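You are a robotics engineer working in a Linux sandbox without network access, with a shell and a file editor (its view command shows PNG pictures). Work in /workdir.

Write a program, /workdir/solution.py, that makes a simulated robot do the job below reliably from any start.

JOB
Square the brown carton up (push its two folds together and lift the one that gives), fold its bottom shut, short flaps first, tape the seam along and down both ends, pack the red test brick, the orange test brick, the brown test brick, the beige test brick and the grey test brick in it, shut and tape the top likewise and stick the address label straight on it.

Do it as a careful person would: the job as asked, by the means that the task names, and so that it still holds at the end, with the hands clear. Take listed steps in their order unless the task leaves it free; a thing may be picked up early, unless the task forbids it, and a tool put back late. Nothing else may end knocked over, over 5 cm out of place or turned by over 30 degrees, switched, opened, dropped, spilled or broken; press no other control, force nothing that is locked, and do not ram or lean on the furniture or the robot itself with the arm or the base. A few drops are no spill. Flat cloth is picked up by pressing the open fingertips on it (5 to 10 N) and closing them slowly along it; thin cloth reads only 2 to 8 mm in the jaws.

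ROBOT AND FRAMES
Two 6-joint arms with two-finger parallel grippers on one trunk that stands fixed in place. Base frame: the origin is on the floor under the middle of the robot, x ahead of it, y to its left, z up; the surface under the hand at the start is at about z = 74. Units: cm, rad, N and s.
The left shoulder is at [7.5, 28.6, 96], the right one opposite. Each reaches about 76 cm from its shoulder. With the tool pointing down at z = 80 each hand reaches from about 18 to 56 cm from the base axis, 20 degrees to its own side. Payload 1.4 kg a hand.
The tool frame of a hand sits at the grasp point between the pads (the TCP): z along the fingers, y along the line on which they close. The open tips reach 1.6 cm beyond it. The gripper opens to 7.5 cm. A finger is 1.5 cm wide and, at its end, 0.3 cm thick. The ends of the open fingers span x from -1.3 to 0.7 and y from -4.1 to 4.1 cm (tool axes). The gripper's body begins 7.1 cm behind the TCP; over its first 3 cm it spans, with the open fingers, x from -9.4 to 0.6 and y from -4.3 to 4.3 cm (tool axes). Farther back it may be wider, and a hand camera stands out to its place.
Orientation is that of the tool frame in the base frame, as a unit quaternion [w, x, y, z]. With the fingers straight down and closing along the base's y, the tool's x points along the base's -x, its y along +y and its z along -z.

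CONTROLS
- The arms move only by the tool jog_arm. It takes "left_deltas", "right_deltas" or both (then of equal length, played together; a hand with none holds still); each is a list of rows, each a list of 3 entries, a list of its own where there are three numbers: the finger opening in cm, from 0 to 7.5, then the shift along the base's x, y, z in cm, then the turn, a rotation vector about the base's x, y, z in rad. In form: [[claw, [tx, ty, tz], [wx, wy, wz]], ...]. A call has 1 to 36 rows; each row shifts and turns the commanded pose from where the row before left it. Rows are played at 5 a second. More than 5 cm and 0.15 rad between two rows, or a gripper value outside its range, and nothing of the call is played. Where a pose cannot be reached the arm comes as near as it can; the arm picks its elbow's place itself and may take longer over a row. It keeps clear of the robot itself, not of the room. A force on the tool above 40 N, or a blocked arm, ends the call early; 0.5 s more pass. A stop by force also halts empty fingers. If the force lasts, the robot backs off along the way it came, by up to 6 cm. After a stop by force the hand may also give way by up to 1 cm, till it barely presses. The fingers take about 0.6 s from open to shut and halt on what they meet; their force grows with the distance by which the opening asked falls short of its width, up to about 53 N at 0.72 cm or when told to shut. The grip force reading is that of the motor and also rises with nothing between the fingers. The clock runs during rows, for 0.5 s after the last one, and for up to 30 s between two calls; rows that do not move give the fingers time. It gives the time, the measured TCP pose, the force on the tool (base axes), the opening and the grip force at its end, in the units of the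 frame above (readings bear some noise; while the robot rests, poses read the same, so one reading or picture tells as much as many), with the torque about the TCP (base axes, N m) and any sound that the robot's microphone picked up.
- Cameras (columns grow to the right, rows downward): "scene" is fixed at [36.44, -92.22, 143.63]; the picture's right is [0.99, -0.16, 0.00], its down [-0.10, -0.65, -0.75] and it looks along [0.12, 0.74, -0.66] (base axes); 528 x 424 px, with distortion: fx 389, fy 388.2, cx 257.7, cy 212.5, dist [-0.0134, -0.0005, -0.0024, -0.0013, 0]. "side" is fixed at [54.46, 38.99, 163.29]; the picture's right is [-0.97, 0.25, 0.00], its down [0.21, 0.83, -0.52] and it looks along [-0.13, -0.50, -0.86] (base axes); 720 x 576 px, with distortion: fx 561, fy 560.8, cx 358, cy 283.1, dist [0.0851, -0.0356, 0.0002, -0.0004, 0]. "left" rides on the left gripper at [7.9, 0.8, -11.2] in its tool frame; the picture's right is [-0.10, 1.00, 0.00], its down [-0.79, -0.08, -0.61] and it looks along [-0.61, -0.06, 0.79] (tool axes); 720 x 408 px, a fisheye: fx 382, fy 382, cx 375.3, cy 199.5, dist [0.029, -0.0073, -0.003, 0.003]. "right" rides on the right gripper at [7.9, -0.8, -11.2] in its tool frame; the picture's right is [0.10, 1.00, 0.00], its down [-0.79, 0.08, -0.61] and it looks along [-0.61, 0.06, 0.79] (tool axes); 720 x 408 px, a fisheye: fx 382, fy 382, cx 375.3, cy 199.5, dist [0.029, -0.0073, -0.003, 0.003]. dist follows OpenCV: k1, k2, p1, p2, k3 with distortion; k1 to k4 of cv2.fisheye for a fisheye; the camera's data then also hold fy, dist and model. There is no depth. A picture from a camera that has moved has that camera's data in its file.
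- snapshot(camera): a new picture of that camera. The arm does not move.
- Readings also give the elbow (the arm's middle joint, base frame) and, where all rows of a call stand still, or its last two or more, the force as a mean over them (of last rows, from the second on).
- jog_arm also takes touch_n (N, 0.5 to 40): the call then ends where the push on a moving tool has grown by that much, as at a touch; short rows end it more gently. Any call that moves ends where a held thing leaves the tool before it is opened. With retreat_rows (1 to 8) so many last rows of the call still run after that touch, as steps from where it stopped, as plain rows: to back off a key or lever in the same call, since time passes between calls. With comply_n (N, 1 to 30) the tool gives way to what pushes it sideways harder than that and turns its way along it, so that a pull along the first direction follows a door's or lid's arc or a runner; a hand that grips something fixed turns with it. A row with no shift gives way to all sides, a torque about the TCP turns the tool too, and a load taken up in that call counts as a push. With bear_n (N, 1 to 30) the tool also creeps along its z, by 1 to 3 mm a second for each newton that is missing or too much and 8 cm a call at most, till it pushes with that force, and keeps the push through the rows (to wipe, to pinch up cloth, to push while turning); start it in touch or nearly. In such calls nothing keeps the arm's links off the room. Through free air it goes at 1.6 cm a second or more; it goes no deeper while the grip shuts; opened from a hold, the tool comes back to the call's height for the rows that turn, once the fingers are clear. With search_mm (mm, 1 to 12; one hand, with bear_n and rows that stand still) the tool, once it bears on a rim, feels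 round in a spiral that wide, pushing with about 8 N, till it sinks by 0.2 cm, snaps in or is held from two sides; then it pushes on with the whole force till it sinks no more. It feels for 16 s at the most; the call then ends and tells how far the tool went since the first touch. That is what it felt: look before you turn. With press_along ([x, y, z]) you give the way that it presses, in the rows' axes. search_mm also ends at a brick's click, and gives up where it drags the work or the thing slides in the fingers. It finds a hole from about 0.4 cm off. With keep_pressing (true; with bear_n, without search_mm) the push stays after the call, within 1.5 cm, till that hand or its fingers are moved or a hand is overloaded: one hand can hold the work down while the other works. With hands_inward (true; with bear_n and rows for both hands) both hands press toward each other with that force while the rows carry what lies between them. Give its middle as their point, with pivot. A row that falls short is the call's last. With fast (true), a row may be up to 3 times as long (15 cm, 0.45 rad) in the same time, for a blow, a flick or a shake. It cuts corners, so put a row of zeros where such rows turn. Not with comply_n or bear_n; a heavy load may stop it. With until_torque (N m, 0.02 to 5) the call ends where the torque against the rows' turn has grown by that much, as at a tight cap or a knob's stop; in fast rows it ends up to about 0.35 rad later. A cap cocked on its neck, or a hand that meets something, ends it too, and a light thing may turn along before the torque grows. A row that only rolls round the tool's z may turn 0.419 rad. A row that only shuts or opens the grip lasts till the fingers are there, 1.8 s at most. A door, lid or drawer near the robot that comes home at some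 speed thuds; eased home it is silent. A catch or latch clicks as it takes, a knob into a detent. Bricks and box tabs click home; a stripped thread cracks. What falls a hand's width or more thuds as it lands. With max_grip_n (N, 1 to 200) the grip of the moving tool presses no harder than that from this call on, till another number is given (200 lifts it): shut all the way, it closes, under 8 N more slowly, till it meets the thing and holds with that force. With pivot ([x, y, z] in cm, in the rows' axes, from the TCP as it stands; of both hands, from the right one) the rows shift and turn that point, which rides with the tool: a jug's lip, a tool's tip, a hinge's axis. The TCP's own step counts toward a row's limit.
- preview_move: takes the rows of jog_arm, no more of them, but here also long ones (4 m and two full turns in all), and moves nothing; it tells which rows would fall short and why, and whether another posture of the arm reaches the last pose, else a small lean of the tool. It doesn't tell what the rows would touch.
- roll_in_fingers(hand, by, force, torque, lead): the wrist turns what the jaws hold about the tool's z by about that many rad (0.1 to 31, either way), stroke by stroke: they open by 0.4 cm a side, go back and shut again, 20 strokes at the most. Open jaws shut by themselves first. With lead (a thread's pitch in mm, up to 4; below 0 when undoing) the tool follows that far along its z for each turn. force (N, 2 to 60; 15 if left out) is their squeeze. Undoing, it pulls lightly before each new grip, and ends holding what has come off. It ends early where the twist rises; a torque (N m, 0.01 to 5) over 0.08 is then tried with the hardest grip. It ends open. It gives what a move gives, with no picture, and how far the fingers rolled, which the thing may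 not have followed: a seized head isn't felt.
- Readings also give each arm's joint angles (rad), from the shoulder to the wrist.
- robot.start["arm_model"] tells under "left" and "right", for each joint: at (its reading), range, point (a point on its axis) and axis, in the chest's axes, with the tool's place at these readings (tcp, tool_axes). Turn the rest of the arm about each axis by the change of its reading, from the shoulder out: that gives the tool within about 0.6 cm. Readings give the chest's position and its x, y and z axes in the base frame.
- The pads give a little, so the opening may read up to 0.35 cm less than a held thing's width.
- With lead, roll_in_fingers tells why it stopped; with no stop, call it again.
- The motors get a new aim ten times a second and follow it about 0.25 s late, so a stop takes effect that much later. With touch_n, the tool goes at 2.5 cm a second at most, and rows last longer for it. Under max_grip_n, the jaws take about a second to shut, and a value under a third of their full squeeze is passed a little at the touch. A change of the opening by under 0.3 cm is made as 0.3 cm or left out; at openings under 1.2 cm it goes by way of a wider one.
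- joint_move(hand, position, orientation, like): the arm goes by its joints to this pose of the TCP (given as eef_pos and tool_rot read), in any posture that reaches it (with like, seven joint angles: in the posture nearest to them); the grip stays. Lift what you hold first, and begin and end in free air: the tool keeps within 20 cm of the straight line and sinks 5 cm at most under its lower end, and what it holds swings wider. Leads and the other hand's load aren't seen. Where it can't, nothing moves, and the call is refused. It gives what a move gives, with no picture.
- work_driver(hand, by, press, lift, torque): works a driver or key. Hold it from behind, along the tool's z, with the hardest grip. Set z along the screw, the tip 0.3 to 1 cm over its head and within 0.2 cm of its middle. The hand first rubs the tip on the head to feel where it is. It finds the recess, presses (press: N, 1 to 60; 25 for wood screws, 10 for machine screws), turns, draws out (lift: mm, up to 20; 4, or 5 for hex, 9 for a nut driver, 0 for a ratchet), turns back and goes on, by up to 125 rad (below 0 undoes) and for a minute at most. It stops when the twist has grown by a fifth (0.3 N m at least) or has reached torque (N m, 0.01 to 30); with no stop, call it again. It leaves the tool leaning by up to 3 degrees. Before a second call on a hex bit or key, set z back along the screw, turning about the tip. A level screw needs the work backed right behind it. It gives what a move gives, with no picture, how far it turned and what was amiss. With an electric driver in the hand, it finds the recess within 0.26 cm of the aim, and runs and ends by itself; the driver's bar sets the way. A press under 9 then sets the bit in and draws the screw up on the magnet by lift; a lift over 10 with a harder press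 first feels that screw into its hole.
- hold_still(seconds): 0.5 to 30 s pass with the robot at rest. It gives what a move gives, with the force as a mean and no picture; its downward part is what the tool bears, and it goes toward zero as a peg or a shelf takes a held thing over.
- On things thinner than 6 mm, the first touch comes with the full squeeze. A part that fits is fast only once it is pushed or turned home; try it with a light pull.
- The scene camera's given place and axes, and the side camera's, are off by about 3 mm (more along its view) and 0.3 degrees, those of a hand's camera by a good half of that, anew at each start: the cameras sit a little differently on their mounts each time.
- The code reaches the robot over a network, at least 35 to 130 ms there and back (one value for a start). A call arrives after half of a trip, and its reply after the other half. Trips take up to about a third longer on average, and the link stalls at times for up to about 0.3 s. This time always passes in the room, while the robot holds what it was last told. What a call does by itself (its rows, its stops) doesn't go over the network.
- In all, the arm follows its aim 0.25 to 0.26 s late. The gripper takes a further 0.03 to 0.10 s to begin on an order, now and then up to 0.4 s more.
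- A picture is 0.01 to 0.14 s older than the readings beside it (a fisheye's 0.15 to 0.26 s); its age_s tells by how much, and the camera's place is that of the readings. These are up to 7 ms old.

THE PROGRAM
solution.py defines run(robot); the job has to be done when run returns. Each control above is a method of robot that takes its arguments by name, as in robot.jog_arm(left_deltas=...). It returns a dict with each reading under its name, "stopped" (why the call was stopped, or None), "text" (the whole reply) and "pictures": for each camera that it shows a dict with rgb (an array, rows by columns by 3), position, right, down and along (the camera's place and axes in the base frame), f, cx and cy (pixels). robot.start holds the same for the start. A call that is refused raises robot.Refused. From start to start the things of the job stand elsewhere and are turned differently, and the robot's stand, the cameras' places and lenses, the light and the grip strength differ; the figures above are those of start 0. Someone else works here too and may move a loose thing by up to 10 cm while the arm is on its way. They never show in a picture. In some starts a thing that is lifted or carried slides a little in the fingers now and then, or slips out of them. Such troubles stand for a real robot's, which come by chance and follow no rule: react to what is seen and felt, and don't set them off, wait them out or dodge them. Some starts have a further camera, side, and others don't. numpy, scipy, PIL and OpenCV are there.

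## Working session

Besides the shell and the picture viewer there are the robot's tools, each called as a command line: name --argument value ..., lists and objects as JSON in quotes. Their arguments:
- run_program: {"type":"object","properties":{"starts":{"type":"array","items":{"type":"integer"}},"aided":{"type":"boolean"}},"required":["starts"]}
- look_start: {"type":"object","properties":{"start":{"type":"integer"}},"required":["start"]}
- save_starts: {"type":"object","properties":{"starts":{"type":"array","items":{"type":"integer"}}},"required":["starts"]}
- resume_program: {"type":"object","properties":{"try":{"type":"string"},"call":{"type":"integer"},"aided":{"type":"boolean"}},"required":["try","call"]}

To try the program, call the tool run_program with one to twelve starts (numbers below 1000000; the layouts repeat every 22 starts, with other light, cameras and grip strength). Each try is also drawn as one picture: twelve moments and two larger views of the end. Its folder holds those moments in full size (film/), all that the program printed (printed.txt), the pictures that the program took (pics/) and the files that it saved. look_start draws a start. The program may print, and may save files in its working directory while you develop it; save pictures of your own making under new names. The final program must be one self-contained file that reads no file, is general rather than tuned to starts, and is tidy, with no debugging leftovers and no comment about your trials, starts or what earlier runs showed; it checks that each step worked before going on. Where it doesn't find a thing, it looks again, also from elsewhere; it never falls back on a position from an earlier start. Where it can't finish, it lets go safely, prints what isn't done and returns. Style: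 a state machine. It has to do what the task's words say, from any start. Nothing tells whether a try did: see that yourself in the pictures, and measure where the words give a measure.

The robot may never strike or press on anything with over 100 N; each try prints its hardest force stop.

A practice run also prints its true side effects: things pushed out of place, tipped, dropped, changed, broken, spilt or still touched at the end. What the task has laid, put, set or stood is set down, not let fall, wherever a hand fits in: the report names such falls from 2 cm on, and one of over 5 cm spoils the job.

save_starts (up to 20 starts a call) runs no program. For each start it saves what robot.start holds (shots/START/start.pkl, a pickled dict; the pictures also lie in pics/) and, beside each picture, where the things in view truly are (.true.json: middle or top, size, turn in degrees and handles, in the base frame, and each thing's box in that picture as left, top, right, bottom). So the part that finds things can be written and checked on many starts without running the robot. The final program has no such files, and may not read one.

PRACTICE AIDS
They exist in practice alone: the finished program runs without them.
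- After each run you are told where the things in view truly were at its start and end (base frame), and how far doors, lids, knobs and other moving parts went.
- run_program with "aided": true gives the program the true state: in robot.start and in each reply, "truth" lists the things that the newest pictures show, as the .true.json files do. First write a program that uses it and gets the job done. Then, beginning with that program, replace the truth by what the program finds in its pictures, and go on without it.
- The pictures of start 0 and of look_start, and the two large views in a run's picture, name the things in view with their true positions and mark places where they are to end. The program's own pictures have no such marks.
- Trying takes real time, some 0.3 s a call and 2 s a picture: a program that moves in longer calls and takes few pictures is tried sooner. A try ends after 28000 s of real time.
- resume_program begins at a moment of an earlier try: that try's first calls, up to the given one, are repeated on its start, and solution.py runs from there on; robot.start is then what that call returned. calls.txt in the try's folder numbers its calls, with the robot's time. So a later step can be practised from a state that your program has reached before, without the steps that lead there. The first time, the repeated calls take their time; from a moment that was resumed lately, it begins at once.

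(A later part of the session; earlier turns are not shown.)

run_program --starts '[267,271,273,274]' --aided true

```text
start 267: the program ran to its end; ended at 1381 s after 641 calls; force stops 0; side effects: none; picture: runs/081_start267/film.png
truly, at the start (base frame, cm): brown carton middle [50.9, -19.1, 74.2], turned -85.0 degrees; test brick middle [35.4, -1.8, 75.6], turned -99.0 degrees; brown carton inside top [46.4, -19.5, 82.8], turned -85.0 degrees; test brick middle [41.7, 9.9, 75.6], turned -20.0 degrees; test brick middle [46.8, 0.3, 75.6], turned -35.0 degrees; test brick middle [45.6, 22.5, 75.6], turned 0.0 degrees; test brick middle [56.5, 15.4, 75.6], turned -96.0 degrees; address label middle [66.9, 6.5, 81.5], turned -112.0 degrees; brown carton left bottom flap middle [41.6, -16.4, 74.9], turned to 0.0 degrees (shut 90.0, open 0.0); brown carton front bottom flap middle [41.5, -19.9, 74.2], turned to 0.0 degrees (shut 90.0, open 0.0); brown carton left wall middle [50.6, -15.6, 74.9], turned to 2.0 degrees (shut 90.0, open 0.0); brown carton back bottom flap middle [42.9, -36.9, 75.2], turned to 0.0 degrees (shut 90.0, open 0.0); brown carton left top flap middle [59.5, -14.9, 74.9], turned to 0.0 degrees (shut 90.0, open 0.0); brown carton right bottom flap middle [43.6, -40.3, 74.5], turned to -0.0 degrees (shut 90.0, open 0.0); brown carton front top flap middle [60.2, -18.3, 74.2], turned to 0.0 degrees (shut 90.0, open 0.0); brown carton back wall middle [52.3, -36.1, 75.2], turned to 178.0 degrees (shut 90.0, open 0.0)
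truly, at the end (base frame, cm): brown carton middle [52.4, -20.5, 79.2], turned -58.0 degrees; test brick middle [46.5, -20.0, 76.3], turned 120.0 degrees; brown carton inside top [45.1, -25.1, 74.8], turned -58.0 degrees; test brick middle [53.7, -27.2, 76.3], turned -61.0 degrees; test brick middle [49.5, -29.6, 76.3], turned -60.0 degrees; test brick middle [44.7, -32.3, 76.3], turned -58.0 degrees; test brick middle [41.1, -23.2, 76.3], turned -60.0 degrees; address label middle [48.0, -23.3, 84.6], turned -149.0 degrees; brown carton back top flap middle [41.5, -27.7, 84.3], turned to 90.0 degrees (shut 90.0, open 0.0); brown carton back wall middle [37.9, -30.0, 79.2], turned to 91.1 degrees (shut 90.0, open 0.0); brown carton right top flap middle [49.3, -32.0, 83.9], turned to 90.0 degrees (shut 90.0, open 0.0); brown carton right wall middle [51.6, -35.6, 79.2], turned to 88.9 degrees (shut 90.0, open 0.0); red tape gun middle [53.7, -61.7, 76.9], turned 11.0 degrees; brown carton front top flap middle [48.8, -22.8, 84.3], turned to 90.2 degrees (shut 90.0, open 0.0); brown carton left top flap middle [41.0, -18.6, 83.9], turned to 90.0 degrees (shut 90.0, open 0.0); brown carton back bottom flap middle [41.5, -27.7, 74.2], turned to 90.0 degrees (shut 90.0, open 0.0)
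truly, parts that move: brown carton left bottom flap turns from 90 (shut) to 0 (open) degrees: 0 at the start, 0 to 152.7 on the way, 89.7 at the end; brown carton front bottom flap turns from 90 (shut) to 0 (open) degrees: 0 at the start, -3.6 to 90.4 on the way, 90 at the end; brown carton left wall turns from 90 (shut) to 0 (open) degrees: 2 at the start, 2 to 104.3 on the way, 88.9 at the end; brown carton back bottom flap turns from 90 (shut) to 0 (open) degrees: 0 at the start, -18.1 to 90.3 on the way, 90 at the end; brown carton left top flap turns from 90 (shut) to 0 (open) degrees: 0 at the start, 0 to 133.2 on the way, 90 at the end; brown carton right bottom flap turns from 90 (shut) to 0 (open) degrees: -0 at the start, -1.5 to 149.7 on the way, 89.7 at the end; brown carton front top flap turns from 90 (shut) to 0 (open) degrees: 0 at the start, -16.9 to 90.3 on the way, 90.2 at the end; brown carton back wall turns from 90 (shut) to 0 (open) degrees: 178 at the start, 45 to 178 on the way, 91.1 at the end

start 271: the program ran to its end; ended at 1459 s after 630 calls; force stops 0; side effects: none; picture: runs/081_start271/film.png
truly, at the start (base frame, cm): brown carton middle [50.1, -11.3, 74.2], turned -84.0 degrees; test brick middle [37.3, 8.3, 75.6], turned 18.0 degrees; brown carton inside top [45.6, -11.8, 82.8], turned -84.0 degrees; test brick middle [45.7, 29.0, 75.6], turned 140.0 degrees; test brick middle [50.3, 7.1, 75.6], turned -167.0 degrees; test brick middle [34.4, 20.8, 75.6], turned -51.0 degrees; test brick middle [60.7, 28.6, 75.6], turned -28.0 degrees; address label middle [62.4, 12.2, 81.5], turned -108.0 degrees; brown carton left bottom flap middle [40.8, -8.7, 74.9], turned to 0.0 degrees (shut 90.0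, open 0.0); brown carton front bottom flap middle [40.7, -12.3, 74.2], turned to 0.0 degrees (shut 90.0, open 0.0); brown carton left wall middle [49.7, -7.8, 74.9], turned to 2.0 degrees (shut 90.0, open 0.0); brown carton back bottom flap middle [42.4, -29.2, 75.2], turned to 0.0 degrees (shut 90.0, open 0.0); brown carton right bottom flap middle [43.1, -32.6, 74.5], turned to -0.0 degrees (shut 90.0, open 0.0); brown carton left top flap middle [58.7, -7.0, 74.9], turned to 0.0 degrees (shut 90.0, open 0.0); brown carton back wall middle [51.7, -28.3, 75.2], turned to 178.0 degrees (shut 90.0, open 0.0); brown carton front top flap middle [59.4, -10.4, 74.2], turned to 0.0 degrees (shut 90.0, open 0.0)
truly, at the end (base frame, cm): brown carton middle [51.3, -21.3, 79.2], turned -58.0 degrees; test brick middle [52.4, -27.5, 76.3], turned -58.0 degrees; brown carton inside top [43.9, -25.8, 74.8], turned -58.0 degrees; test brick middle [48.2, -30.6, 76.3], turned 119.0 degrees; test brick middle [43.2, -32.8, 76.3], turned 120.0 degrees; test brick middle [45.7, -19.9, 76.3], turned 119.0 degrees; test brick middle [40.1, -23.4, 76.3], turned 120.0 degrees; address label middle [47.4, -23.6, 84.5], turned -147.0 degrees; brown carton back top flap middle [40.4, -28.4, 84.3], turned to 89.9 degrees (shut 90.0, open 0.0); brown carton back wall middle [36.7, -30.7, 79.2], turned to 91.1 degrees (shut 90.0, open 0.0); brown carton right top flap middle [48.1, -32.7, 83.9], turned to 90.0 degrees (shut 90.0, open 0.0); brown carton right wall middle [50.4, -36.4, 79.2], turned to 88.9 degrees (shut 90.0, open 0.0); red tape gun middle [51.8, -47.9, 76.9], turned 12.0 degrees; brown carton front top flap middle [47.6, -23.6, 84.3], turned to 90.3 degrees (shut 90.0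, open 0.0); brown carton left top flap middle [39.9, -19.2, 83.9], turned to 90.0 degrees (shut 90.0, open 0.0); brown carton back bottom flap middle [40.4, -28.4, 74.2], turned to 90.0 degrees (shut 90.0, open 0.0)
truly, parts that move: brown carton left bottom flap turns from 90 (shut) to 0 (open) degrees: 0 at the start, 0 to 151 on the way, 89.7 at the end; brown carton front bottom flap turns from 90 (shut) to 0 (open) degrees: 0 at the start, -2.5 to 90.4 on the way, 90 at the end; brown carton left wall turns from 90 (shut) to 0 (open) degrees: 2 at the start, 2 to 102.9 on the way, 88.9 at the end; brown carton back bottom flap turns from 90 (shut) to 0 (open) degrees: 0 at the start, -7.2 to 90.4 on the way, 90 at the end; brown carton right bottom flap turns from 90 (shut) to 0 (open) degrees: -0 at the start, -0.4 to 155.3 on the way, 89.7 at the end; brown carton left top flap turns from 90 (shut) to 0 (open) degrees: 0 at the start, 0 to 133.2 on the way, 90 at the end; brown carton back wall turns from 90 (shut) to 0 (open) degrees: 178 at the start, 45 to 178 on the way, 91.1 at the end; brown carton front top flap turns from 90 (shut) to 0 (open) degrees: 0 at the start, -16.9 to 90.3 on the way, 90.3 at the end

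start 273: the program ran to its end; ended at 1765 s after 760 calls; force stops 5, the hardest at 42 N; side effects: none; picture: runs/081_start273/film.png
truly, at the start (base frame, cm): test brick middle [32.8, 2.6, 75.6], turned 50.0 degrees; brown carton inside top [46.0, -13.3, 82.8], turned -92.0 degrees; test brick middle [36.0, 17.0, 75.6], turned -2.0 degrees; test brick middle [49.3, 6.5, 75.6], turned -71.0 degrees; test brick middle [35.0, 32.3, 75.6], turned -88.0 degrees; test brick middle [51.2, 27.0, 75.6], turned 99.0 degrees; address label middle [58.5, 13.0, 81.5], turned -90.0 degrees; brown carton left bottom flap middle [41.6, -9.6, 74.9], turned to 0.0 degrees (shut 90.0, open 0.0); brown carton front bottom flap middle [41.1, -13.1, 74.2], turned to 0.0 degrees (shut 90.0, open 0.0); brown carton left wall middle [50.6, -9.9, 74.9], turned to 2.0 degrees (shut 90.0, open 0.0); brown carton back bottom flap middle [40.5, -30.1, 75.2], turned to 0.0 degrees (shut 90.0, open 0.0); brown carton right bottom flap middle [40.8, -33.6, 74.5], turned to -0.0 degrees (shut 90.0, open 0.0); label feeder middle [61.1, 13.0, 77.7], turned -90.0 degrees; brown carton back wall middle [49.9, -30.4, 75.2], turned to 178.0 degrees (shut 90.0, open 0.0); brown carton left top flap middle [59.6, -10.3, 74.9], turned to 0.0 degrees (shut 90.0, open 0.0); brown carton front top flap middle [59.9, -13.8, 74.2], turned to 0.0 degrees (shut 90.0, open 0.0)
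truly, at the end (base frame, cm): brown carton middle [52.8, -21.5, 79.2], turned -59.0 degrees; test brick middle [51.7, -24.3, 76.2], turned -60.0 degrees; brown carton inside top [45.4, -26.0, 74.8], turned -59.0 degrees; test brick middle [45.3, -17.4, 76.3], turned 122.0 degrees; test brick middle [47.5, -26.9, 76.2], turned -56.0 degrees; test brick middle [43.3, -29.9, 76.2], turned 113.0 degrees; test brick middle [40.0, -20.7, 76.3], turned 122.0 degrees; address label middle [48.9, -23.3, 84.5], turned -148.0 degrees; brown carton back top flap middle [41.8, -28.5, 84.3], turned to 89.8 degrees (shut 90.0, open 0.0); brown carton back wall middle [38.1, -30.7, 79.2], turned to 91.2 degrees (shut 90.0, open 0.0); brown carton right top flap middle [49.5, -32.9, 83.9], turned to 90.0 degrees (shut 90.0, open 0.0); red tape gun middle [49.1, -54.0, 76.9], turned 10.0 degrees; brown carton right wall middle [51.8, -36.5, 79.2], turned to 88.8 degrees (shut 90.0, open 0.0); label feeder middle [61.1, 13.0, 77.7], turned -90.0 degrees; brown carton left top flap middle [41.5, -19.3, 83.9], turned to 90.0 degrees (shut 90.0, open 0.0); brown carton front top flap middle [49.1, -23.7, 84.3], turned to 90.2 degrees (shut 90.0, open 0.0)
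truly, parts that move: brown carton left bottom flap turns from 90 (shut) to 0 (open) degrees: 0 at the start, 0 to 153.7 on the way, 89.7 at the end; brown carton front bottom flap turns from 90 (shut) to 0 (open) degrees: 0 at the start, -3.1 to 90.4 on the way, 90 at the end; brown carton left wall turns from 90 (shut) to 0 (open) degrees: 2 at the start, 2 to 102 on the way, 88.8 at the end; brown carton back bottom flap turns from 90 (shut) to 0 (open) degrees: 0 at the start, -8.4 to 90.3 on the way, 90 at the end; brown carton right bottom flap turns from 90 (shut) to 0 (open) degrees: -0 at the start, -1.7 to 136.9 on the way, 89.7 at the end; brown carton back wall turns from 90 (shut) to 0 (open) degrees: 178 at the start, 45 to 178 on the way, 91.2 at the end; brown carton left top flap turns from 90 (shut) to 0 (open) degrees: 0 at the start, -2.2 to 133.3 on the way, 90 at the end; brown carton front top flap turns from 90 (shut) to 0 (open) degrees: 0 at the start, -15.6 to 90.3 on the way, 90.2 at the end

start 274: the program ran to its end; ended at 1588 s after 701 calls; force stops 0; side effects: none; picture: runs/081_start274/film.png
truly, at the start (base frame, cm): brown carton middle [52.0, -11.5, 74.2], turned -90.0 degrees; test brick middle [35.4, 13.4, 75.6], turned -94.0 degrees; brown carton inside top [47.5, -11.5, 82.8], turned -90.0 degrees; test brick middle [63.5, 25.4, 75.6], turned 8.0 degrees; test brick middle [48.5, 22.9, 75.6], turned -103.0 degrees; test brick middle [45.0, 6.4, 75.6], turned 99.0 degrees; test brick middle [39.6, 32.7, 75.6], turned -164.0 degrees; address label middle [63.5, 13.0, 81.5], turned -90.0 degrees; brown carton left bottom flap middle [43.0, -8.0, 74.9], turned to 0.0 degrees (shut 90.0,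 open 0.0); brown carton front bottom flap middle [42.6, -11.5, 74.2], turned to 0.0 degrees (shut 90.0, open 0.0); brown carton left wall middle [52.0, -8.0, 74.9], turned to 2.0 degrees (shut 90.0, open 0.0); brown carton back bottom flap middle [42.6, -28.5, 75.2], turned to 0.0 degrees (shut 90.0, open 0.0); brown carton right bottom flap middle [43.0, -32.0, 74.5], turned to -0.0 degrees (shut 90.0, open 0.0); brown carton left top flap middle [61.0, -8.0, 74.9], turned to 0.0 degrees (shut 90.0, open 0.0); brown carton back wall middle [52.0, -28.5, 75.2], turned to 178.0 degrees (shut 90.0, open 0.0); brown carton front top flap middle [61.4, -11.5, 74.2], turned to 0.0 degrees (shut 90.0, open 0.0)
truly, at the end (base frame, cm): brown carton middle [53.0, -20.5, 79.2], turned -58.0 degrees; test brick middle [54.0, -27.2, 76.3], turned 115.0 degrees; brown carton inside top [45.7, -25.1, 74.8], turned -58.0 degrees; test brick middle [50.1, -29.7, 76.3], turned -60.0 degrees; test brick middle [45.8, -33.0, 76.3], turned -57.0 degrees; test brick middle [47.4, -19.4, 76.3], turned 120.0 degrees; test brick middle [42.0, -23.2, 76.3], turned 120.0 degrees; address label middle [49.1, -22.8, 84.5], turned -148.0 degrees; brown carton back top flap middle [42.2, -27.8, 84.3], turned to 89.9 degrees (shut 90.0, open 0.0); brown carton back wall middle [38.6, -30.1, 79.2], turned to 91.2 degrees (shut 90.0, open 0.0); brown carton right top flap middle [50.0, -32.0, 83.9], turned to 90.0 degrees (shut 90.0, open 0.0); brown carton right wall middle [52.3, -35.6, 79.2], turned to 88.8 degrees (shut 90.0, open 0.0); red tape gun middle [53.9, -54.3, 76.9], turned 10.0 degrees; brown carton front top flap middle [49.4, -22.8, 84.3], turned to 90.3 degrees (shut 90.0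, open 0.0); brown carton left top flap middle [41.6, -18.6, 83.9], turned to 90.0 degrees (shut 90.0, open 0.0); brown carton back bottom flap middle [42.2, -27.8, 74.2], turned to 90.0 degrees (shut 90.0, open 0.0)
truly, parts that move: brown carton left bottom flap turns from 90 (shut) to 0 (open) degrees: 0 at the start, 0 to 152.4 on the way, 89.7 at the end; brown carton front bottom flap turns from 90 (shut) to 0 (open) degrees: 0 at the start, -3.9 to 90.5 on the way, 90 at the end; brown carton left wall turns from 90 (shut) to 0 (open) degrees: 2 at the start, 2 to 99.2 on the way, 88.8 at the end; brown carton back bottom flap turns from 90 (shut) to 0 (open) degrees: 0 at the start, -7.3 to 90.4 on the way, 90 at the end; brown carton right bottom flap turns from 90 (shut) to 0 (open) degrees: -0 at the start, -1.2 to 158.8 on the way, 89.7 at the end; brown carton left top flap turns from 90 (shut) to 0 (open) degrees: 0 at the start, 0 to 133.2 on the way, 90 at the end; brown carton back wall turns from 90 (shut) to 0 (open) degrees: 178 at the start, 45 to 178 on the way, 91.2 at the end; brown carton front top flap turns from 90 (shut) to 0 (open) degrees: 0 at the start, -14.9 to 90.3 on the way, 90.3 at the end
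```

```bash
cd /workdir && dev/st 081_start267 081_start271 081_start273 081_start274 2>&1 | sed -E 's/ cpu [0-9]+//g' | cut -c1-2400
```

```text
--- 081_start267
survey#0;clear_gun#20;slide_carton#32;open_carton#40;square#55;stand_up#72;stage_gun#89;crease_flaps#103;short_flaps#124;long_flaps#146;shut_flaps#163;tape#182;stow_gun#231;check_tape#239;lay_over#249;lay_over: carton has strayed from work place;shift_carton#249;lay_over#262;stand_upright#274;pack#290;pack: red brick has been moved;pack#296;put_brick#302;pack#314;put_brick#322;pack#333;put_brick#340;pack#351;pack: brick is not in hand;seek_bricks#360;pack#372;set_brick#378;pack#385;put_brick#393;pack#404;set_brick#412;pack#419;put_brick#426;pack#437;short_flaps#437;long_flaps#459;shut_flaps#484;tape#502;stow_gun#549;check_tape#557;fetch_label#567;stick_label#577;rub_label#595;return_gun#613;return_gun: tape gun is not in hand;seek_gun#622;return_gun#627;END done #639;The carton is packed, taped and labelled.;== return_gun t1352 from #627 real 2561
--- 081_start271
survey#0;clear_gun#20;slide_carton#31;open_carton#39;square#53;stand_up#70;stage_gun#87;crease_flaps#87;short_flaps#102;long_flaps#124;shut_flaps#140;tape#160;stow_gun#210;check_tape#217;lay_over#227;stand_upright#240;pack#256;put_brick#264;pack#275;set_brick#283;pack#289;put_brick#297;pack#308;put_brick#315;pack#326;set_brick#333;pack#340;put_brick#349;pack#361;set_brick#368;pack#374;pack: brick is not in hand;seek_bricks#384;pack#397;put_brick#404;pack#417;short_flaps#417;long_flaps#439;shut_flaps#463;shut_flaps: carton has strayed from work place;shift_carton#469;shut_flaps#482;tape#500;stow_gun#548;check_tape#555;fetch_label#565;stick_label#578;rub_label#597;return_gun#615;END done #628;The carton is packed, taped and labelled.;== return_gun t1427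 from #615 real 2609
--- 081_start273
survey#0;clear_gun#20;slide_carton#34;open_carton#43;square#59;stand_up#76;stage_gun#93;crease_flaps#93;short_flaps#109;long_flaps#132;shut_flaps#149;tape#173;stow_gun#221;check_tape#229;lay_over#239;stand_upright#251;pack#267;put_brick#275;pack#286;put_brick#296;pack#309;set_brick#315;pack#321;put_brick#329;pack#340;set_brick#347;pack#353;put_brick#361;pack#373;set_brick#381;pack#387;put_brick#397;pack#409;short_flaps#409;short_flaps: short flaps do not stay down;short_flaps#434;short_flaps: carton has strayed from work place;shift_carton#441;short_flaps#455;short_flaps: short flaps do not stay down;short_flaps#479;short_flaps: carton has strayed from work place;shift_carton#488;short_flaps#502;long_flaps#523;shut_flaps#548;tape#567;tape: taping was stopped;seek_carton#583;tape#600;shut_flaps#600;tape#618;stow_gun#671;check_tape#679;fetch_label#689;stick_label#700;rub_label#726;return_gun#744;END done #758;The carton is packed, taped and labelled.;== return_gun t1734 from #744 real 3079
--- 081_start274
survey#0;clear_gun#20;slide_carton#31;open_carton#40;square#55;stand_up#70;stage_gun#87;crease_flaps#87;short_flaps#108;long_flaps#135;shut_flaps#151;shut_flaps: carton has strayed from work place;shift_carton#157;shut_flaps#171;tape#190;tape: taping was stopped;seek_carton#208;tape#224;shut_flaps#224;tape#243;stow_gun#293;check_tape#301;lay_over#311;stand_upright#325;pack#342;put_brick#350;pack#363;set_brick#370;pack#377;pack: brick is not in hand;seek_bricks#388;pack#400;put_brick#407;pack#418;set_brick#425;pack#432;put_brick#439;pack#453;put_brick#460;pack#471;set_brick#479;pack#485;put_brick#493;pack#504;short_flaps#504;long_flaps#526;shut_flaps#551;tape#570;stow_gun#617;check_tape#625;fetch_label#635;stick_label#647;rub_label#665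;return_gun#683;END done #697;The carton is packed, taped and labelled.;== return_gun t1555 from #683 real 2801
```

```bash
cd /workdir && for r in 081_start267 081_start271 081_start273 081_start274; do echo "--- $r"; grep -E "^#|started|tape seen|label on top|gun home|travel|rips H|rips C|squeezed" runs/$r/log.txt | grep -v "heard: \(rip\|snap\)[a-z, ]*\( // stops so far: [0-9]*\(, the hardest at [0-9]* N\)\?\)\?$" | grep -v "w[0-9.]* stops so far: [0-9]*\(, the hardest at [0-9]* N\)\?$" | sed -E 's/; carton.*//; s/stops so far: [0-9]+(, the hardest at [0-9]+ N)?//; s/   TRUE //; s/ [a-z]{2,3} -?[0-9]+;//g; s/out of reach, approached as far as the arm can//; s/the commanded pose.*//' | cut -c1-230; done
```

```text
--- 081_start267
#231 rips Counter({'rip': 2, 'snap': 1}) rbf 91
#249 tape seen [0.24 0.24 0.25 0.69 0.69 0.7 ] [0.7  0.71 0.69 0.72 0.72 0.74 0.76 0.77 0.78 0.79 0.79] rbf 90
#253 squeezed 25.0 rbf 90
#265 squeezed 24.9 rbf 90
#358 t773 jog l p[45.8 22.7 80.8] F[-1.  0.  1.] w0.00 stopped in row 4 (left hand): the held thing left the tool; 
#472 started w0.25 1.1 lw 88
#473 started w0.25 0.9 lw 88
#549 rips Counter({'rip': 4, 'snap': 2}) lw 89
#567 tape seen [0.22 0.21 0.21  inf  inf  inf] [0.79 0.76 0.76 0.78 0.79 0.8  0.82 0.81 0.83 0.69 0.69] rtf 90
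#613 label on top [ 3.4  0.3 -1.7] rtf 90
#613 gun home [0. 0. 0.] 1.5 rtf 90
#619 t1345 jog r p[ 36.3 -69.7  81.6] F[ 1.  1. -1.] w0.00 stopped in row 8 (right hand): the held thing left the tool; 
#627 gun home [0. 0. 0.] 1.5 rtf 90
--- 081_start271
#210 rips Counter({'rip': 2, 'snap': 1}) lw 88
#227 tape seen [0.29 0.26 0.31 0.91 0.88 0.87] [0.79 0.79 0.8  0.8  0.82 0.8  0.82 0.82 0.82 0.83 0.84] rbf 94
#231 squeezed 24.7 rbf 94
#451 started w0.26 1.2 lw 88
#452 t1059 jog l p[ 42.9 -16.   88.9] F[ 1. -0.  5.] w0.26 the right forearm leant on something, up to 4 N
#452 started w0.26 1.1 lw 88
#473 squeezed 24.9 rtf 88
#475 t1125 jog l p[ 31.9 -17.5  81.3] F[ 0.  4. -3.] w0.00 | r p[ 45.2 -42.4  80.6] F[ 5. -3. -0.] w0.00  // stopped in row 7 (left hand): the arm was blocked (hand on something outside); 
#548 rips Counter({'rip': 4, 'snap': 2}) lw 89
#565 tape seen [0.23 0.21 0.18  inf  inf  inf] [0.78 0.77 0.79 0.79 0.79 0.8  0.8  0.81 0.82 0.84 0.83] rtf 90
#615 label on top [3.9 0.2 1.9] rtf 90
#615 gun home [0. 0. 0.] 1.5 rtf 90
--- 081_start273
#221 rips Counter({'rip': 3, 'snap': 1}) lw 88
#239 tape seen [0.34 0.32 0.31 0.78 0.79 0.76] [0.8  0.78 0.79 0.77 0.8  0.79 0.79 0.8  0.79 0.8  0.81] rbf 90
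#242 squeezed 24.7 rbf 90
#289 t651 jog r p[39.8  9.6 97.1] F[4. 5. 2.] w6.46 right hand : row 19 (row 19: joint 4 at its end (1 is at the shoulder); short by 1.1 cm and 0.07 rad)
#390 t880 jog r p[ 44.2 -12.   97.8] F[-9. -5. -5.] w6.46 right hand : row 8 (row 8: joint 4 at its end (1 is at the shoulder); short by 1.0 cm and 0.035 rad)
#417 t936 jog l p[ 39.8 -17.8  90.6] F[ 3. -1. -1.] w0.00 | r p[ 55.3 -40.9  91.4] F[-8.  1. -1.] w0.00  // stopped in row 19 (left hand): the force on the tool passed its limit at 40 N (the readings are from after the stop); 
#418 t941 jog r p[ 58.  -39.3  91.8] F[-1. -0.  0.] w0.00  // stopped in row 22 (right hand): the arm was blocked (hand on something outside); 
#421 t953 jog l p[ 39.9 -18.   90.5] F[1. 1. 1.] w0.00 | r p[ 58.2 -39.4  91.9] F[-1.  0.  0.] w0.00  // stopped in row 10 (left hand): the force on the tool passed its limit at 40 N (the readings are from after the stop); 
#424 t962 jog r p[ 39.2 -17.6  90.5] F[4. 1. 4.] w0.00  // stopped in row 13 (right hand): the force on the tool passed its limit at 42 N (the readings are from after the stop); 
#446 squeezed 24.9 rbf 90
#461 t1064 jog l p[ 40.4 -18.4  90.2] F[ 3. -3. -2.] w0.00 | r p[ 53.9 -42.4  91.9] F[-15.   3.   7.] w0.00  // stopped in row 19 (left hand): the force on the tool passed its limit at 40 N (the readings are from after the stop); 
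#462 t1069 jog r p[ 56.8 -40.7  92.1] F[-1.  0.  2.] w0.00  // stopped in row 22 (right hand): the arm was blocked (hand on something outside); 
#467 t1089 jog r p[ 51.5 -19.4 104.2] F[-3. -1.  0.] w0.00  // stopped in row 12 (right hand): the arm was blocked (hand on something outside); 
#469 t1096 jog r p[ 44.8 -18.9  87.4] F[ 0. -1.  2.] w0.00  // stopped in row 32 (right hand): the force on the tool passed its limit at 40 N (the readings are from after the stop); 
#493 squeezed 25.2 rbf 90
#536 started w0.26 1.2 lw 89
#537 started w0.26 1.1 lw 89
#581 t1384 jog r p[ 58.2 -46.5  94. ] F[-2.  1. -1.] w2.18  // stopped in row 9 (left hand): the held thing left the tool; 
#625 t1484 jog r p[ 34.9 -72.   77.5] F[-2.  3.  2.] w2.18  // stopped in row 2 (left hand): the held thing left the tool; 
#654 t1560 jog r p[33.1 -4.2 99.1] F[ -2. -11.  -5.] w2.18 the left forearm leant on something, up to 5 N // 
#655 t1562 jog r p[33.2 -4.2 99.4] F[-2. -6. -6.] w2.18 the left forearm leant on something, up to 8 N // 
#656 t1562 jog r p[33.3 -4.2 99.5] F[-1. -7. -8.] w2.18 the left forearm leant on something, up to 9 N // 
#660 t1565 jog r p[33.1 -2.8 97.3] F[ 1. -1. -2.] w2.18 the left forearm leant on something, up to 9 N // 
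#671 rips Counter({'rip': 4, 'snap': 2}) lw 89
#689 tape seen [0.38 0.29 0.29  inf  inf  inf] [0.78 0.76 0.76 0.75 0.77 0.77 0.77 0.78 0.77 0.78 0.78] rtf 90
#744 label on top [4.  0.4 0.7] rtf 90
#744 gun home [0. 0. 0.] 1.5 rtf 90
--- 081_start274
#161 t382 jog l p[ 29.4 -17.4  90.3] F[-3.  7. -2.] w0.00 | r p[ 42.4 -41.4  89. ] F[ 4. -9.  0.] w0.00  // stopped in row 16 (left hand): the arm was blocked (hand on something outside); 
#162 squeezed 24.5 rbf 96
#206 t474 jog l p[ 36.3 -19.7  94.5] F[0. 1. 1.] w5.51 | r p[ 56.6 -46.6 102.3] F[ 1. -0. -2.] w2.18  // stopped in row 10 (left hand): the held thing left the tool; 
#293 rips Counter({'rip': 2, 'snap': 1}) lw 88
#311 tape seen [0.27 0.25 0.27 0.78 0.77 0.77] [0.72 0.7  0.73 0.74 0.75 0.75 0.75 0.72 0.77 0.78 0.78] rbf 96
#316 squeezed 24.3 rbf 96
#386 t886 jog r p[37.2  1.8 81.2] F[1. 0. 0.] w0.00  // stopped in row 4 (right hand): the held thing left the tool; 
#539 started w0.26 0.9 lw 88
#540 started w0.26 0.8 lw 88
#617 rips Counter({'rip': 4, 'snap': 2}) lw 89
#635 tape seen [0.23 0.16 0.17  inf  inf  inf] [0.77 0.75 0.74 0.76 0.76 0.79 0.8  0.79 0.8  0.81 0.64] rtf 90
#683 label on top [3.9 0.4 0.1] rtf 90
#683 gun home [0. 0. 0.] 1.5 rtf 90
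```

```bash
cd /workdir && sed -n '/^== short_flaps t.* from #409/,/^== long_flaps t.* from #523/p' runs/081_start273/log.txt | grep -v "w[0-9.]* stops so far: [0-9]*\(, the hardest at [0-9]* N\)\?$" | sed -E 's/stops so far: [0-9]+(, the hardest at [0-9]+ N)?//; s/   TRUE //; s/the commanded pose.*//; s/; pe gun.*//; s/\(the readings.*//' | cut -c1-220; grep "cal " runs/081_start273/log.txt; ls runs/081_start273/film
```

```text
== short_flaps t919 from #409 real 1509 cpu 76
   look [(414, 'scene'), (415, 'right'), (416, 'left')] (True,) True 184/197 [ 44.9 -25.2  33.3  92.1  -3.3  -1.8   4.   -1.4] moved [ 0.  -0.2  0.2]
#417 t936 jog l p[ 39.8 -17.8  90.6] F[ 3. -1. -1.] w0.00 | r p[ 55.3 -40.9  91.4] F[-8.  1. -1.] w0.00  // stopped in row 19 (left hand): the force on the tool passed its limit at 40 N 
#417 both ktf 4; lbf 90; lw 88; rbf 90; carton [55.2, -24.6, 79.2] yaw -56.0 tilt 90
#418 t941 jog r p[ 58.  -39.3  91.8] F[-1. -0.  0.] w0.00  // stopped in row 22 (right hand): the arm was blocked (hand on something outside); 
#420 right over ktf 4; lbf 90; lw 88; rbf 90; carton [55.6, -22.6, 79.2] yaw -50.0 tilt 90
#421 t953 jog l p[ 39.9 -18.   90.5] F[1. 1. 1.] w0.00 | r p[ 58.2 -39.4  91.9] F[-1.  0.  0.] w0.00  // stopped in row 10 (left hand): the force on the tool passed its limit at 40 N 
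#424 t962 jog r p[ 39.2 -17.6  90.5] F[4. 1. 4.] w0.00  // stopped in row 13 (right hand): the force on the tool passed its limit at 42 N 
#426 left over kbf 90; ktf 4; fbf 90; lbf 90; lw 88; carton [57.1, -23.5, 79.2] yaw -50.0 tilt 90
   look [(432, 'scene'), (433, 'left'), (434, 'right')] (True,) True 331/357 [ 54.4 -30.3  36.8  93.4   1.    4.9   4.3   0.6] moved [ 9.5 -5.   3.5]
#434 inspected kbf 90; ktf 4; lw 88; carton [61.2, -24.7, 79.2] yaw -52.0 tilt 90
short_flaps: the short flaps do not stay down
== short_flaps t989 from #434 real 1643 cpu 83
   look [(439, 'scene'), (440, 'right'), (441, 'left')] (True,) True 179/205 [ 54.5 -30.3  36.8  92.8  -0.2   1.    3.8   0.3] moved [ 0.1 -0.   0. ]
short_flaps: the carton has strayed from the work place
== shift_carton t1007 from #441 real 1664 cpu 83
#446 squeezed 24.9 kbf 90; lbf 90; lw 88; rbf 90; carton [61.2, -24.7, 79.2] yaw -53.0 tilt 90
   look [(453, 'scene'), (454, 'left'), (455, 'right')] (True,) True 335/358 [ 45.  -26.3  28.7  93.3   0.7   4.6   4.    0.1] moved [ 1.5 -0.3 -4.3]
#455 inspected ktf 4; lw 88; carton [52.5, -21.7, 79.2] yaw -61.0 tilt 90
== short_flaps t1046 from #455 real 1724 cpu 89
   look [(458, 'scene'), (459, 'right'), (460, 'left')] (True,) True 166/183 [ 45.  -26.2  29.1  92.1  -2.4  -0.9   4.    0.5] moved [-0.   0.   0.4]
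#461 t1064 jog l p[ 40.4 -18.4  90.2] F[ 3. -3. -2.] w0.00 | r p[ 53.9 -42.4  91.9] F[-15.   3.   7.] w0.00  // stopped in row 19 (left hand): the force on the tool passed its limit at 40 N 
#461 both ktf 4; lbf 90; lw 88; rbf 90; carton [55.7, -26.5, 79.2] yaw -62.0 tilt 90
#462 t1069 jog r p[ 56.8 -40.7  92.1] F[-1.  0.  2.] w0.00  // stopped in row 22 (right hand): the arm was blocked (hand on something outside); 
#464 right over ktf 4; lbf 90; lw 88; rbf 90; carton [56.3, -24.2, 79.2] yaw -55.0 tilt 90
#467 t1089 jog r p[ 51.5 -19.4 104.2] F[-3. -1.  0.] w0.00  // stopped in row 12 (right hand): the arm was blocked (hand on something outside); 
#469 t1096 jog r p[ 44.8 -18.9  87.4] F[ 0. -1.  2.] w0.00  // stopped in row 32 (right hand): the force on the tool passed its limit at 40 N 
#471 left over kbf 90; fbf 90; lbf 90; lw 89; carton [55.2, -14.7, 79.2] yaw -28.0 tilt 90
   look [(477, 'scene'), (478, 'left'), (479, 'right')] (True,) True 404/438 [ 51.1 -22.8  59.7  92.3  -1.    2.1  -2.4  -1.1] moved [ 6.1  3.4 30.6]
#479 inspected lbf 90; lw 89; carton [55.2, -15.2, 79.2] yaw -29.0 tilt 90
short_flaps: the short flaps do not stay down
== short_flaps t1122 from #479 real 1852 cpu 94
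   look [(484, 'scene'), (485, 'right'), (486, 'left')] (True,) True 225/244 [ 51.2 -23.   60.3  91.7  -4.8   2.   -1.7  -0.4] moved [ 0.1 -0.2  0.5]
short_flaps: the carton has strayed from the work place
== shift_carton t1143 from #488 real 1876 cpu 95
#493 squeezed 25.2 lbf 90; lw 89; rbf 90; carton [55.2, -15.2, 79.2] yaw -29.0 tilt 90
   look [(500, 'scene'), (501, 'left'), (502, 'right')] (True,) True 315/342 [ 44.9 -25.6  31.1  92.4   0.6   1.8  -1.2  -0.6] moved [ 1.4  0.4 -1.9]
#502 inspected lw 89; carton [52.2, -20.9, 79.2] yaw -58.0 tilt 90
== short_flaps t1182 from #502 real 1937 cpu 102
   look [(505, 'scene'), (506, 'right'), (507, 'left')] (True,) True 171/187 [ 44.9 -25.7  31.6  91.2  -2.8  -3.8  -1.4  -0.1] moved [-0.1 -0.1  0.4]
#508 both lbf 90; ltf 86; lw 89; rtf 78; carton [52.6, -21.3, 79.2] yaw -59.0 tilt 90
#510 right over kbf 90; lbf 90; ltf 86; lw 89; rbf 90; rtf 132; carton [52.7, -21.3, 79.2] yaw -59.0 tilt 90
#515 left over kbf 90; fbf 90; lbf 90; ltf 133; lw 89; carton [52.7, -21.3, 79.2] yaw -59.0 tilt 90
   look [(521, 'scene'), (522, 'left'), (523, 'right')] (True,) True 353/378 [ 45.3 -26.   29.5  92.5  -1.2  83.5  -2.   51.7] moved [ 0.4 -0.3 -2.1]
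#523 inspected ltf 80; lw 89; rtf 79; carton [52.7, -21.3, 79.2] yaw -59.0 tilt 90
== long_flaps t1248 from #523 real 2039 cpu 105
   cal left [-0.   0.4 -0.   0.3  1.7 -2.5 -0.1  0.5  0.4]
   cal right [ 0.3  0.2 -0.1 -3.1  0.7 -1.2 -0.2  0.4 -0.1]
00_0s.png
01_159s.png
02_524s.png
03_745s.png
04_1047s.png
05_1182s.png
06_1380s.png
07_1542s.png
08_1657s.png
09_1669s.png
10_1689s.png
11_1765s.png
```

```bash
cd /workdir && for a in "081_start273 567 600" "081_start274 190 224"; do set -- $a; sed -n "/from #$2 /,/^== shut_flaps.* from #$3 /p" runs/$1/log.txt | grep -v "w[0-9.]* stops so far: [0-9]*\(, the hardest at [0-9]* N\)\?$" | sed -E 's/stops so far: [0-9]+(, the hardest at [0-9]+ N)?//; s/   TRUE //; s/the commanded pose.*//; s/; pe gun.*//; s/\(the readings.*//' | cut -c1-220; done
```

```text
== tape t1352 from #567 real 2269 cpu 114
   look [(570, 'right')] gun_shape True 57/62 [ 40.9 -66.8  20.7] moved [-0.  -0.  -0.1]
   look [(578, 'scene'), (579, 'left'), (580, 'right')] (True,) True 78/87 [ 44.9 -25.6  30.2  92.3  89.7  84.4  90.4  84.6] moved [-0.1  0.3  0.3]
#580 gun fit [ 0.58 -0.1  -0.03 -1.35 -1.07  0.41] 98/135 kbf 90; ktf 90; ftf 90; lbf 90; ltf 90; lw 89; carton [52.7, -21.3, 79.2] yaw -59.0 tilt 90
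#581 t1384 jog r p[ 58.2 -46.5  94. ] F[-2.  1. -1.] w2.18  // stopped in row 9 (left hand): the held thing left the tool; 
   #582 roll [-15.6  -5.8 107. ] -> [  1.4 -16.9  -4.2] rips 0 true [  1.  -16.9  -4.2] h 102 axis [-0.   -0.04] F [ 3. -7. -5.] box [ 0.2 -0.6] 1 left [-0.4 10.6 -1.8]
tape: the taping was stopped
== seek_carton t1387 from #583 real 2361 cpu 115
   look [(593, 'right')] gun_shape True 55/60 [ 40.6 -67.   22.3] moved [-0.3 -0.1  1.6]
   look [(598, 'scene'), (599, 'left'), (600, 'right')] (True,) True 311/371 [ 45.3 -26.1  30.   92.5  53.3  80.5  68.7  83.6] moved [ 0.4 -0.6 -0.1]
== tape t1426 from #600 real 2424 cpu 118
== shut_flaps t1426 from #600 real 2424 cpu 118
== tape t438 from #190 real 741 cpu 61
   look [(194, 'right')] gun_shape True 55/65 [ 41.  -66.2  20.8] moved [-0.3 -0.   0.1]
   look [(202, 'scene'), (203, 'left'), (204, 'right')] (False,) True 132/175 [ 43.  -26.9  32.8  88.3  88.9  91.8  71.4  75.2] moved [ 0.2  0.4 -0.3]
#204 gun fit [-0.05 -0.38 -0.23 -0.71 -1.88  0.52] 72/111 kbf 90; fbf 90; lbf 92; lw 88; rbf 96; carton [36.2, -31.8, 87.6] yaw -57.0 tilt 90
   #205 roll [-15.6  -5.8 107. ] -> [ -0.3 -16.1  -5.9] rips 0 true [ -0.3 -16.7  -5.8] h 106 axis [0.01 0.  ] F [-1.  0. -1.] box [ 0.2 -0.5] 0 left [-0.8 10.7 -1.5]
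#206 t474 jog l p[ 36.3 -19.7  94.5] F[0. 1. 1.] w5.51 | r p[ 56.6 -46.6 102.3] F[ 1. -0. -2.] w2.18  // stopped in row 10 (left hand): the held thing left the tool; 
#207 t477 jog l p[ 36.2 -19.2  93.1] F[-8. 12. 12.] w5.81 | r p[ 56.4 -44.7 105.9] F[  8. -12.  -2.] w2.18 heard: rip // 
   #207 roll [-13.6  -5.8 107. ] -> [  1.2 -13.   -4.2] rips 1 true [  0.3 -14.3  -4.3] h 104 axis [ 0.02 -0.07] F [  0. -14.  -2.] box [ 0.5 -0.6] 2 left [-0.6 10.7 -1.7]
tape: the taping was stopped
== seek_carton t479 from #208 real 824 cpu 62
#211 t488 jog r p[ 53.7 -62.3 103.3] F[-3.  5. -5.] w2.18 heard: snap // 
   look [(218, 'right')] gun_shape True 57/64 [ 40.8 -66.6  22.2] moved [-0.2 -0.4  1.4]
   look [(222, 'scene'), (223, 'left'), (224, 'right')] (False,) True 243/312 [ 42.1 -26.3  30.   88.5  53.6  37.6  66.3  68. ] moved [-1.   0.5 -2.9]
== tape t514 from #224 real 879 cpu 65
== shut_flaps t514 from #224 real 879 cpu 65
```

```bash
cd /workdir && for f in runs/07[3-7]*/log.txt runs/08*/log.txt; do awk -v f=$f '/^== /{st=$2; n=0} st=="short_flaps" && /look/ && n==0 {n=1; s=$0; sub(/.*\] \(/,"(",s); sub(/ moved.*/,"",s); keep=s} st=="short_flaps" && / both /{t=$0; sub(/; carton.*/,"",t); sub(/.*both/,"",t); gsub(/ [kfrl]bf 90;/,"",t); print f, keep, t}' $f; done | sed 's/runs.//; s/.log.txt//; s/  */ /g' | grep "True,"; echo; grep -n "ktf" runs/081_start273/log.txt | head -8 | cut -c1-200
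```

```text
075_start248 (True,) True 217/259 [ 44.9 -24.7 32.6 92.6 0.1 -13.7 3.2 -0.3] ltf 82; lw 88; rtf 79
075_start256 (True,) True 185/212 [ 45. -25.2 33.8 91.9 0.8 3.5 -0. 0. ] ltf 80; lw 88; rtf 80
077_start264 (True,) True 221/256 [ 44.7 -25.1 33.4 92.1 -0.5 -8.6 2.2 -0.8] ltf 87; lw 88; rtf 79
077_start265 (True,) True 195/230 [ 44.7 -24.8 34.3 92.3 -0.7 -8. 3.3 -1.3] ltf 75; lw 88; rtf 85
077_start272 (True,) True 232/272 [ 46. -24.6 32.1 92.2 1.1 4.1 0.5 -1.2] ltf 81; lw 88; rtf 79
077_start280 (True,) True 203/222 [ 44.9 -25.1 32.7 92.9 -4.3 -1.1 4.7 -1.1] ltf 83; lw 88; rtf 88
080_start266 (True,) True 195/208 [ 44.8 -25.3 34.3 91.8 -1.7 -4.3 1.4 -0.9] ltf 82; lw 88; rtf 82
080_start276 (True,) True 194/226 [ 44.3 -25.6 35.1 91.6 -1.8 -5. -7.3 -1.3] ltf 87; lw 88; rtf 82
080_start279 (True,) True 258/276 [ 45.2 -24.8 35.6 92.8 -3.2 2.4 0.1 -1. ] ltf 80; lw 88; rtf 79
080_start284 (True,) True 176/200 [ 44. -25.3 33.6 91.4 -0.6 5.2 3.4 -1.4] ltf 91; lw 88; rtf 81
081_start267 (True,) True 180/198 [ 44.9 -25.3 31.8 91.8 -2. 0.2 3.1 -1.3] ltf 80; lw 88; rtf 80
081_start271 (True,) True 197/216 [ 45.3 -25.1 32.1 92.4 1.5 1.6 0.3 -1.3] ltf 82; lw 88; rtf 82
081_start273 (True,) True 184/197 [ 44.9 -25.2 33.3 92.1 -3.3 -1.8 4. -1.4] ktf 4; lw 88; rbf 90
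081_start273 (True,) True 166/183 [ 45. -26.2 29.1 92.1 -2.4 -0.9 4. 0.5] ktf 4; lw 88; rbf 90
081_start273 (True,) True 171/187 [ 44.9 -25.7 31.6 91.2 -2.8 -3.8 -1.4 -0.1] ltf 86; lw 89; rtf 78
081_start274 (True,) True 197/212 [ 45. -25.5 33. 92.6 -3.7 3.3 1.4 3. ] ltf 85; lw 88; rtf 77

109:   TRUE #251 way -1 -12 2 29 10 kbf 90; ktf 4; fbf 90; rbf 90; carton [46.1, -26.9, 91.5] yaw -83.0 tilt 180
111:   TRUE #257 pinched 0.27 ktf 4; fbf 90; ftf -16; lbf 91; lw 88; carton [46.6, -26.9, 92.1] yaw -84.0 tilt 171
112:   TRUE #258 stood ktf 4; fbf 90; ftf 4; lbf 90; lw 88; carton [52.0, -20.1, 79.2] yaw -56.0 tilt 90
114:   TRUE #267 inspected ktf 4; lw 88; carton [52.0, -20.1, 79.2] yaw -56.0 tilt 90; pe gun [38.2, -68.5, 76.9] yaw 21.0 tilt 0
116:   TRUE #267 pack red (-1, -18, 2.0, 0) row 0 1.00 ktf 4; lw 88; carton [52.0, -20.1, 79.2] yaw -56.0 tilt 90; pe gun [38.2, -68.5, 76.9] yaw 21.0 tilt 0
118:   TRUE #275 picked red w4.18 kbf 90; ktf 4; fbf 90; lbf 90; lw 88; carton [52.0, -20.1, 79.2] yaw -56.0 tilt 90
121:   TRUE #279 held [ 0.14 -0.04 -0.54 -0.41 -0.56  0.2 ] 50/56 ktf 4; fbf 90; lw 88; carton [52.0, -20.1, 79.2] yaw -56.0 tilt 90
124:   TRUE #286 pack orange (1, 10, -2.4, 0) row 1 0.65 ktf 4; fbf 90; lw 88; carton [52.0, -20.1, 79.2] yaw -56.0 tilt 90
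```

```bash
cd /workdir && for f in runs/07[5-7]*/log.txt runs/08*/log.txt; do echo "$f" | sed 's/runs.//; s/.log.txt//' | tr '\n' ' '; awk '/^== /{st=$2} (st=="lay_over"||st=="stand_upright"||st=="check_tape"||st=="pack") && /TRUE/ && /squeezed|lifted|lowered|way|inspected|tape seen|pack grey/{t=$4; k=$0; if (match(k,/ktf -?[0-9]+/)) k=substr(k,RSTART,RLENGTH); else k="-"; f=$0; if (match(f,/ftf -?[0-9]+/)) f=substr(f,RSTART,RLENGTH); else f=""; printf "%s:%s %s| ", $3, k, f}' $f; echo; done | cut -c1-250; grep -n "turned to\|top flap turns" runs/081_start273/*.txt | head -3 | cut -c1-100; ls runs/081_start273
```

```text
075_start247 inspected:- | tape:- | squeezed:- | lifted:- | lowered:- | way:- | inspected:- | pack:ktf 24 ftf -13| 
075_start248 inspected:- | tape:- | squeezed:- | lifted:- | lowered:- | way:- | inspected:- | pack:- | pack:- | inspected:ktf 90 ftf 90| tape:ktf 90 ftf 90| 
075_start253 inspected:- | tape:- | squeezed:- | lifted:- | lowered:- | way:- | inspected:- | 
075_start256 inspected:- | tape:- | squeezed:- | lifted:- | lowered:- | way:- | inspected:- | pack:- | pack:- | inspected:ktf 90 ftf 90| tape:ktf 90 ftf 90| 
076_start11 
076_start4 
076_start5 
076_start9 
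077_start264 inspected:- | tape:- | squeezed:- | lifted:- | lowered:- | way:- | inspected:- | pack:- | inspected:ktf 90 ftf 90| tape:ktf 90 ftf 90| 
077_start265 inspected:- | tape:- | squeezed:- | lifted:- | lowered:- | way:- | inspected:- | pack:- | 
077_start272 inspected:- | tape:- | squeezed:- | lifted:- | lowered:- | way:- | inspected:- | pack:- | inspected:ktf 90 ftf 90| tape:ktf 90 ftf 90| 
077_start280 inspected:- | tape:- | squeezed:- | lifted:- | lowered:- | way:- | inspected:- | pack:- | 
080_start266 inspected:- | tape:- | squeezed:- | lifted:- | lowered:- | way:- | inspected:- | pack:- | inspected:ktf 90 ftf 90| tape:ktf 90 ftf 90| 
080_start276 inspected:- | tape:- | squeezed:- | lifted:- | lowered:- | way:- | inspected:- | pack:- | inspected:ktf 90 ftf 90| tape:ktf 90 ftf 90| 
080_start279 inspected:- | tape:- | squeezed:- | lifted:- | lowered:- | way:- | inspected:- | pack:- | inspected:ktf 90 | tape:ktf 90 | 
080_start284 inspected:- | tape:- | squeezed:- | lifted:- | lowered:- | way:- | inspected:- | pack:- | inspected:ktf 90 ftf 90| tape:ktf 90 ftf 90| 
081_start267 inspected:- | tape:- | squeezed:- | lifted:- | lowered:- | way:- | inspected:- | pack:- | inspected:ktf 90 ftf 90| tape:ktf 90 ftf 90| 
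081_start271 inspected:- | tape:- | squeezed:- | lifted:- | lowered:- | way:- | inspected:- | pack:- | pack:- | inspected:ktf 90 ftf 90| tape:ktf 90 ftf 90| 
081_start273 inspected:- | tape:- | squeezed:- | lifted:- | lowered:- | way:ktf 4 | inspected:ktf 4 | pack:ktf 4 | inspected:ktf 90 ftf 90| tape:ktf 90 ftf 90| 
081_start274 inspected:- | tape:- | squeezed:- | lifted:- | lowered:- | way:- | inspected:- | pack:- | inspected:ktf 90 ftf 90| tape:ktf 90 ftf 90| 
calls.txt
ckpt.pkl
film
film.png
log.txt
pics
printed.txt
solution.py
```

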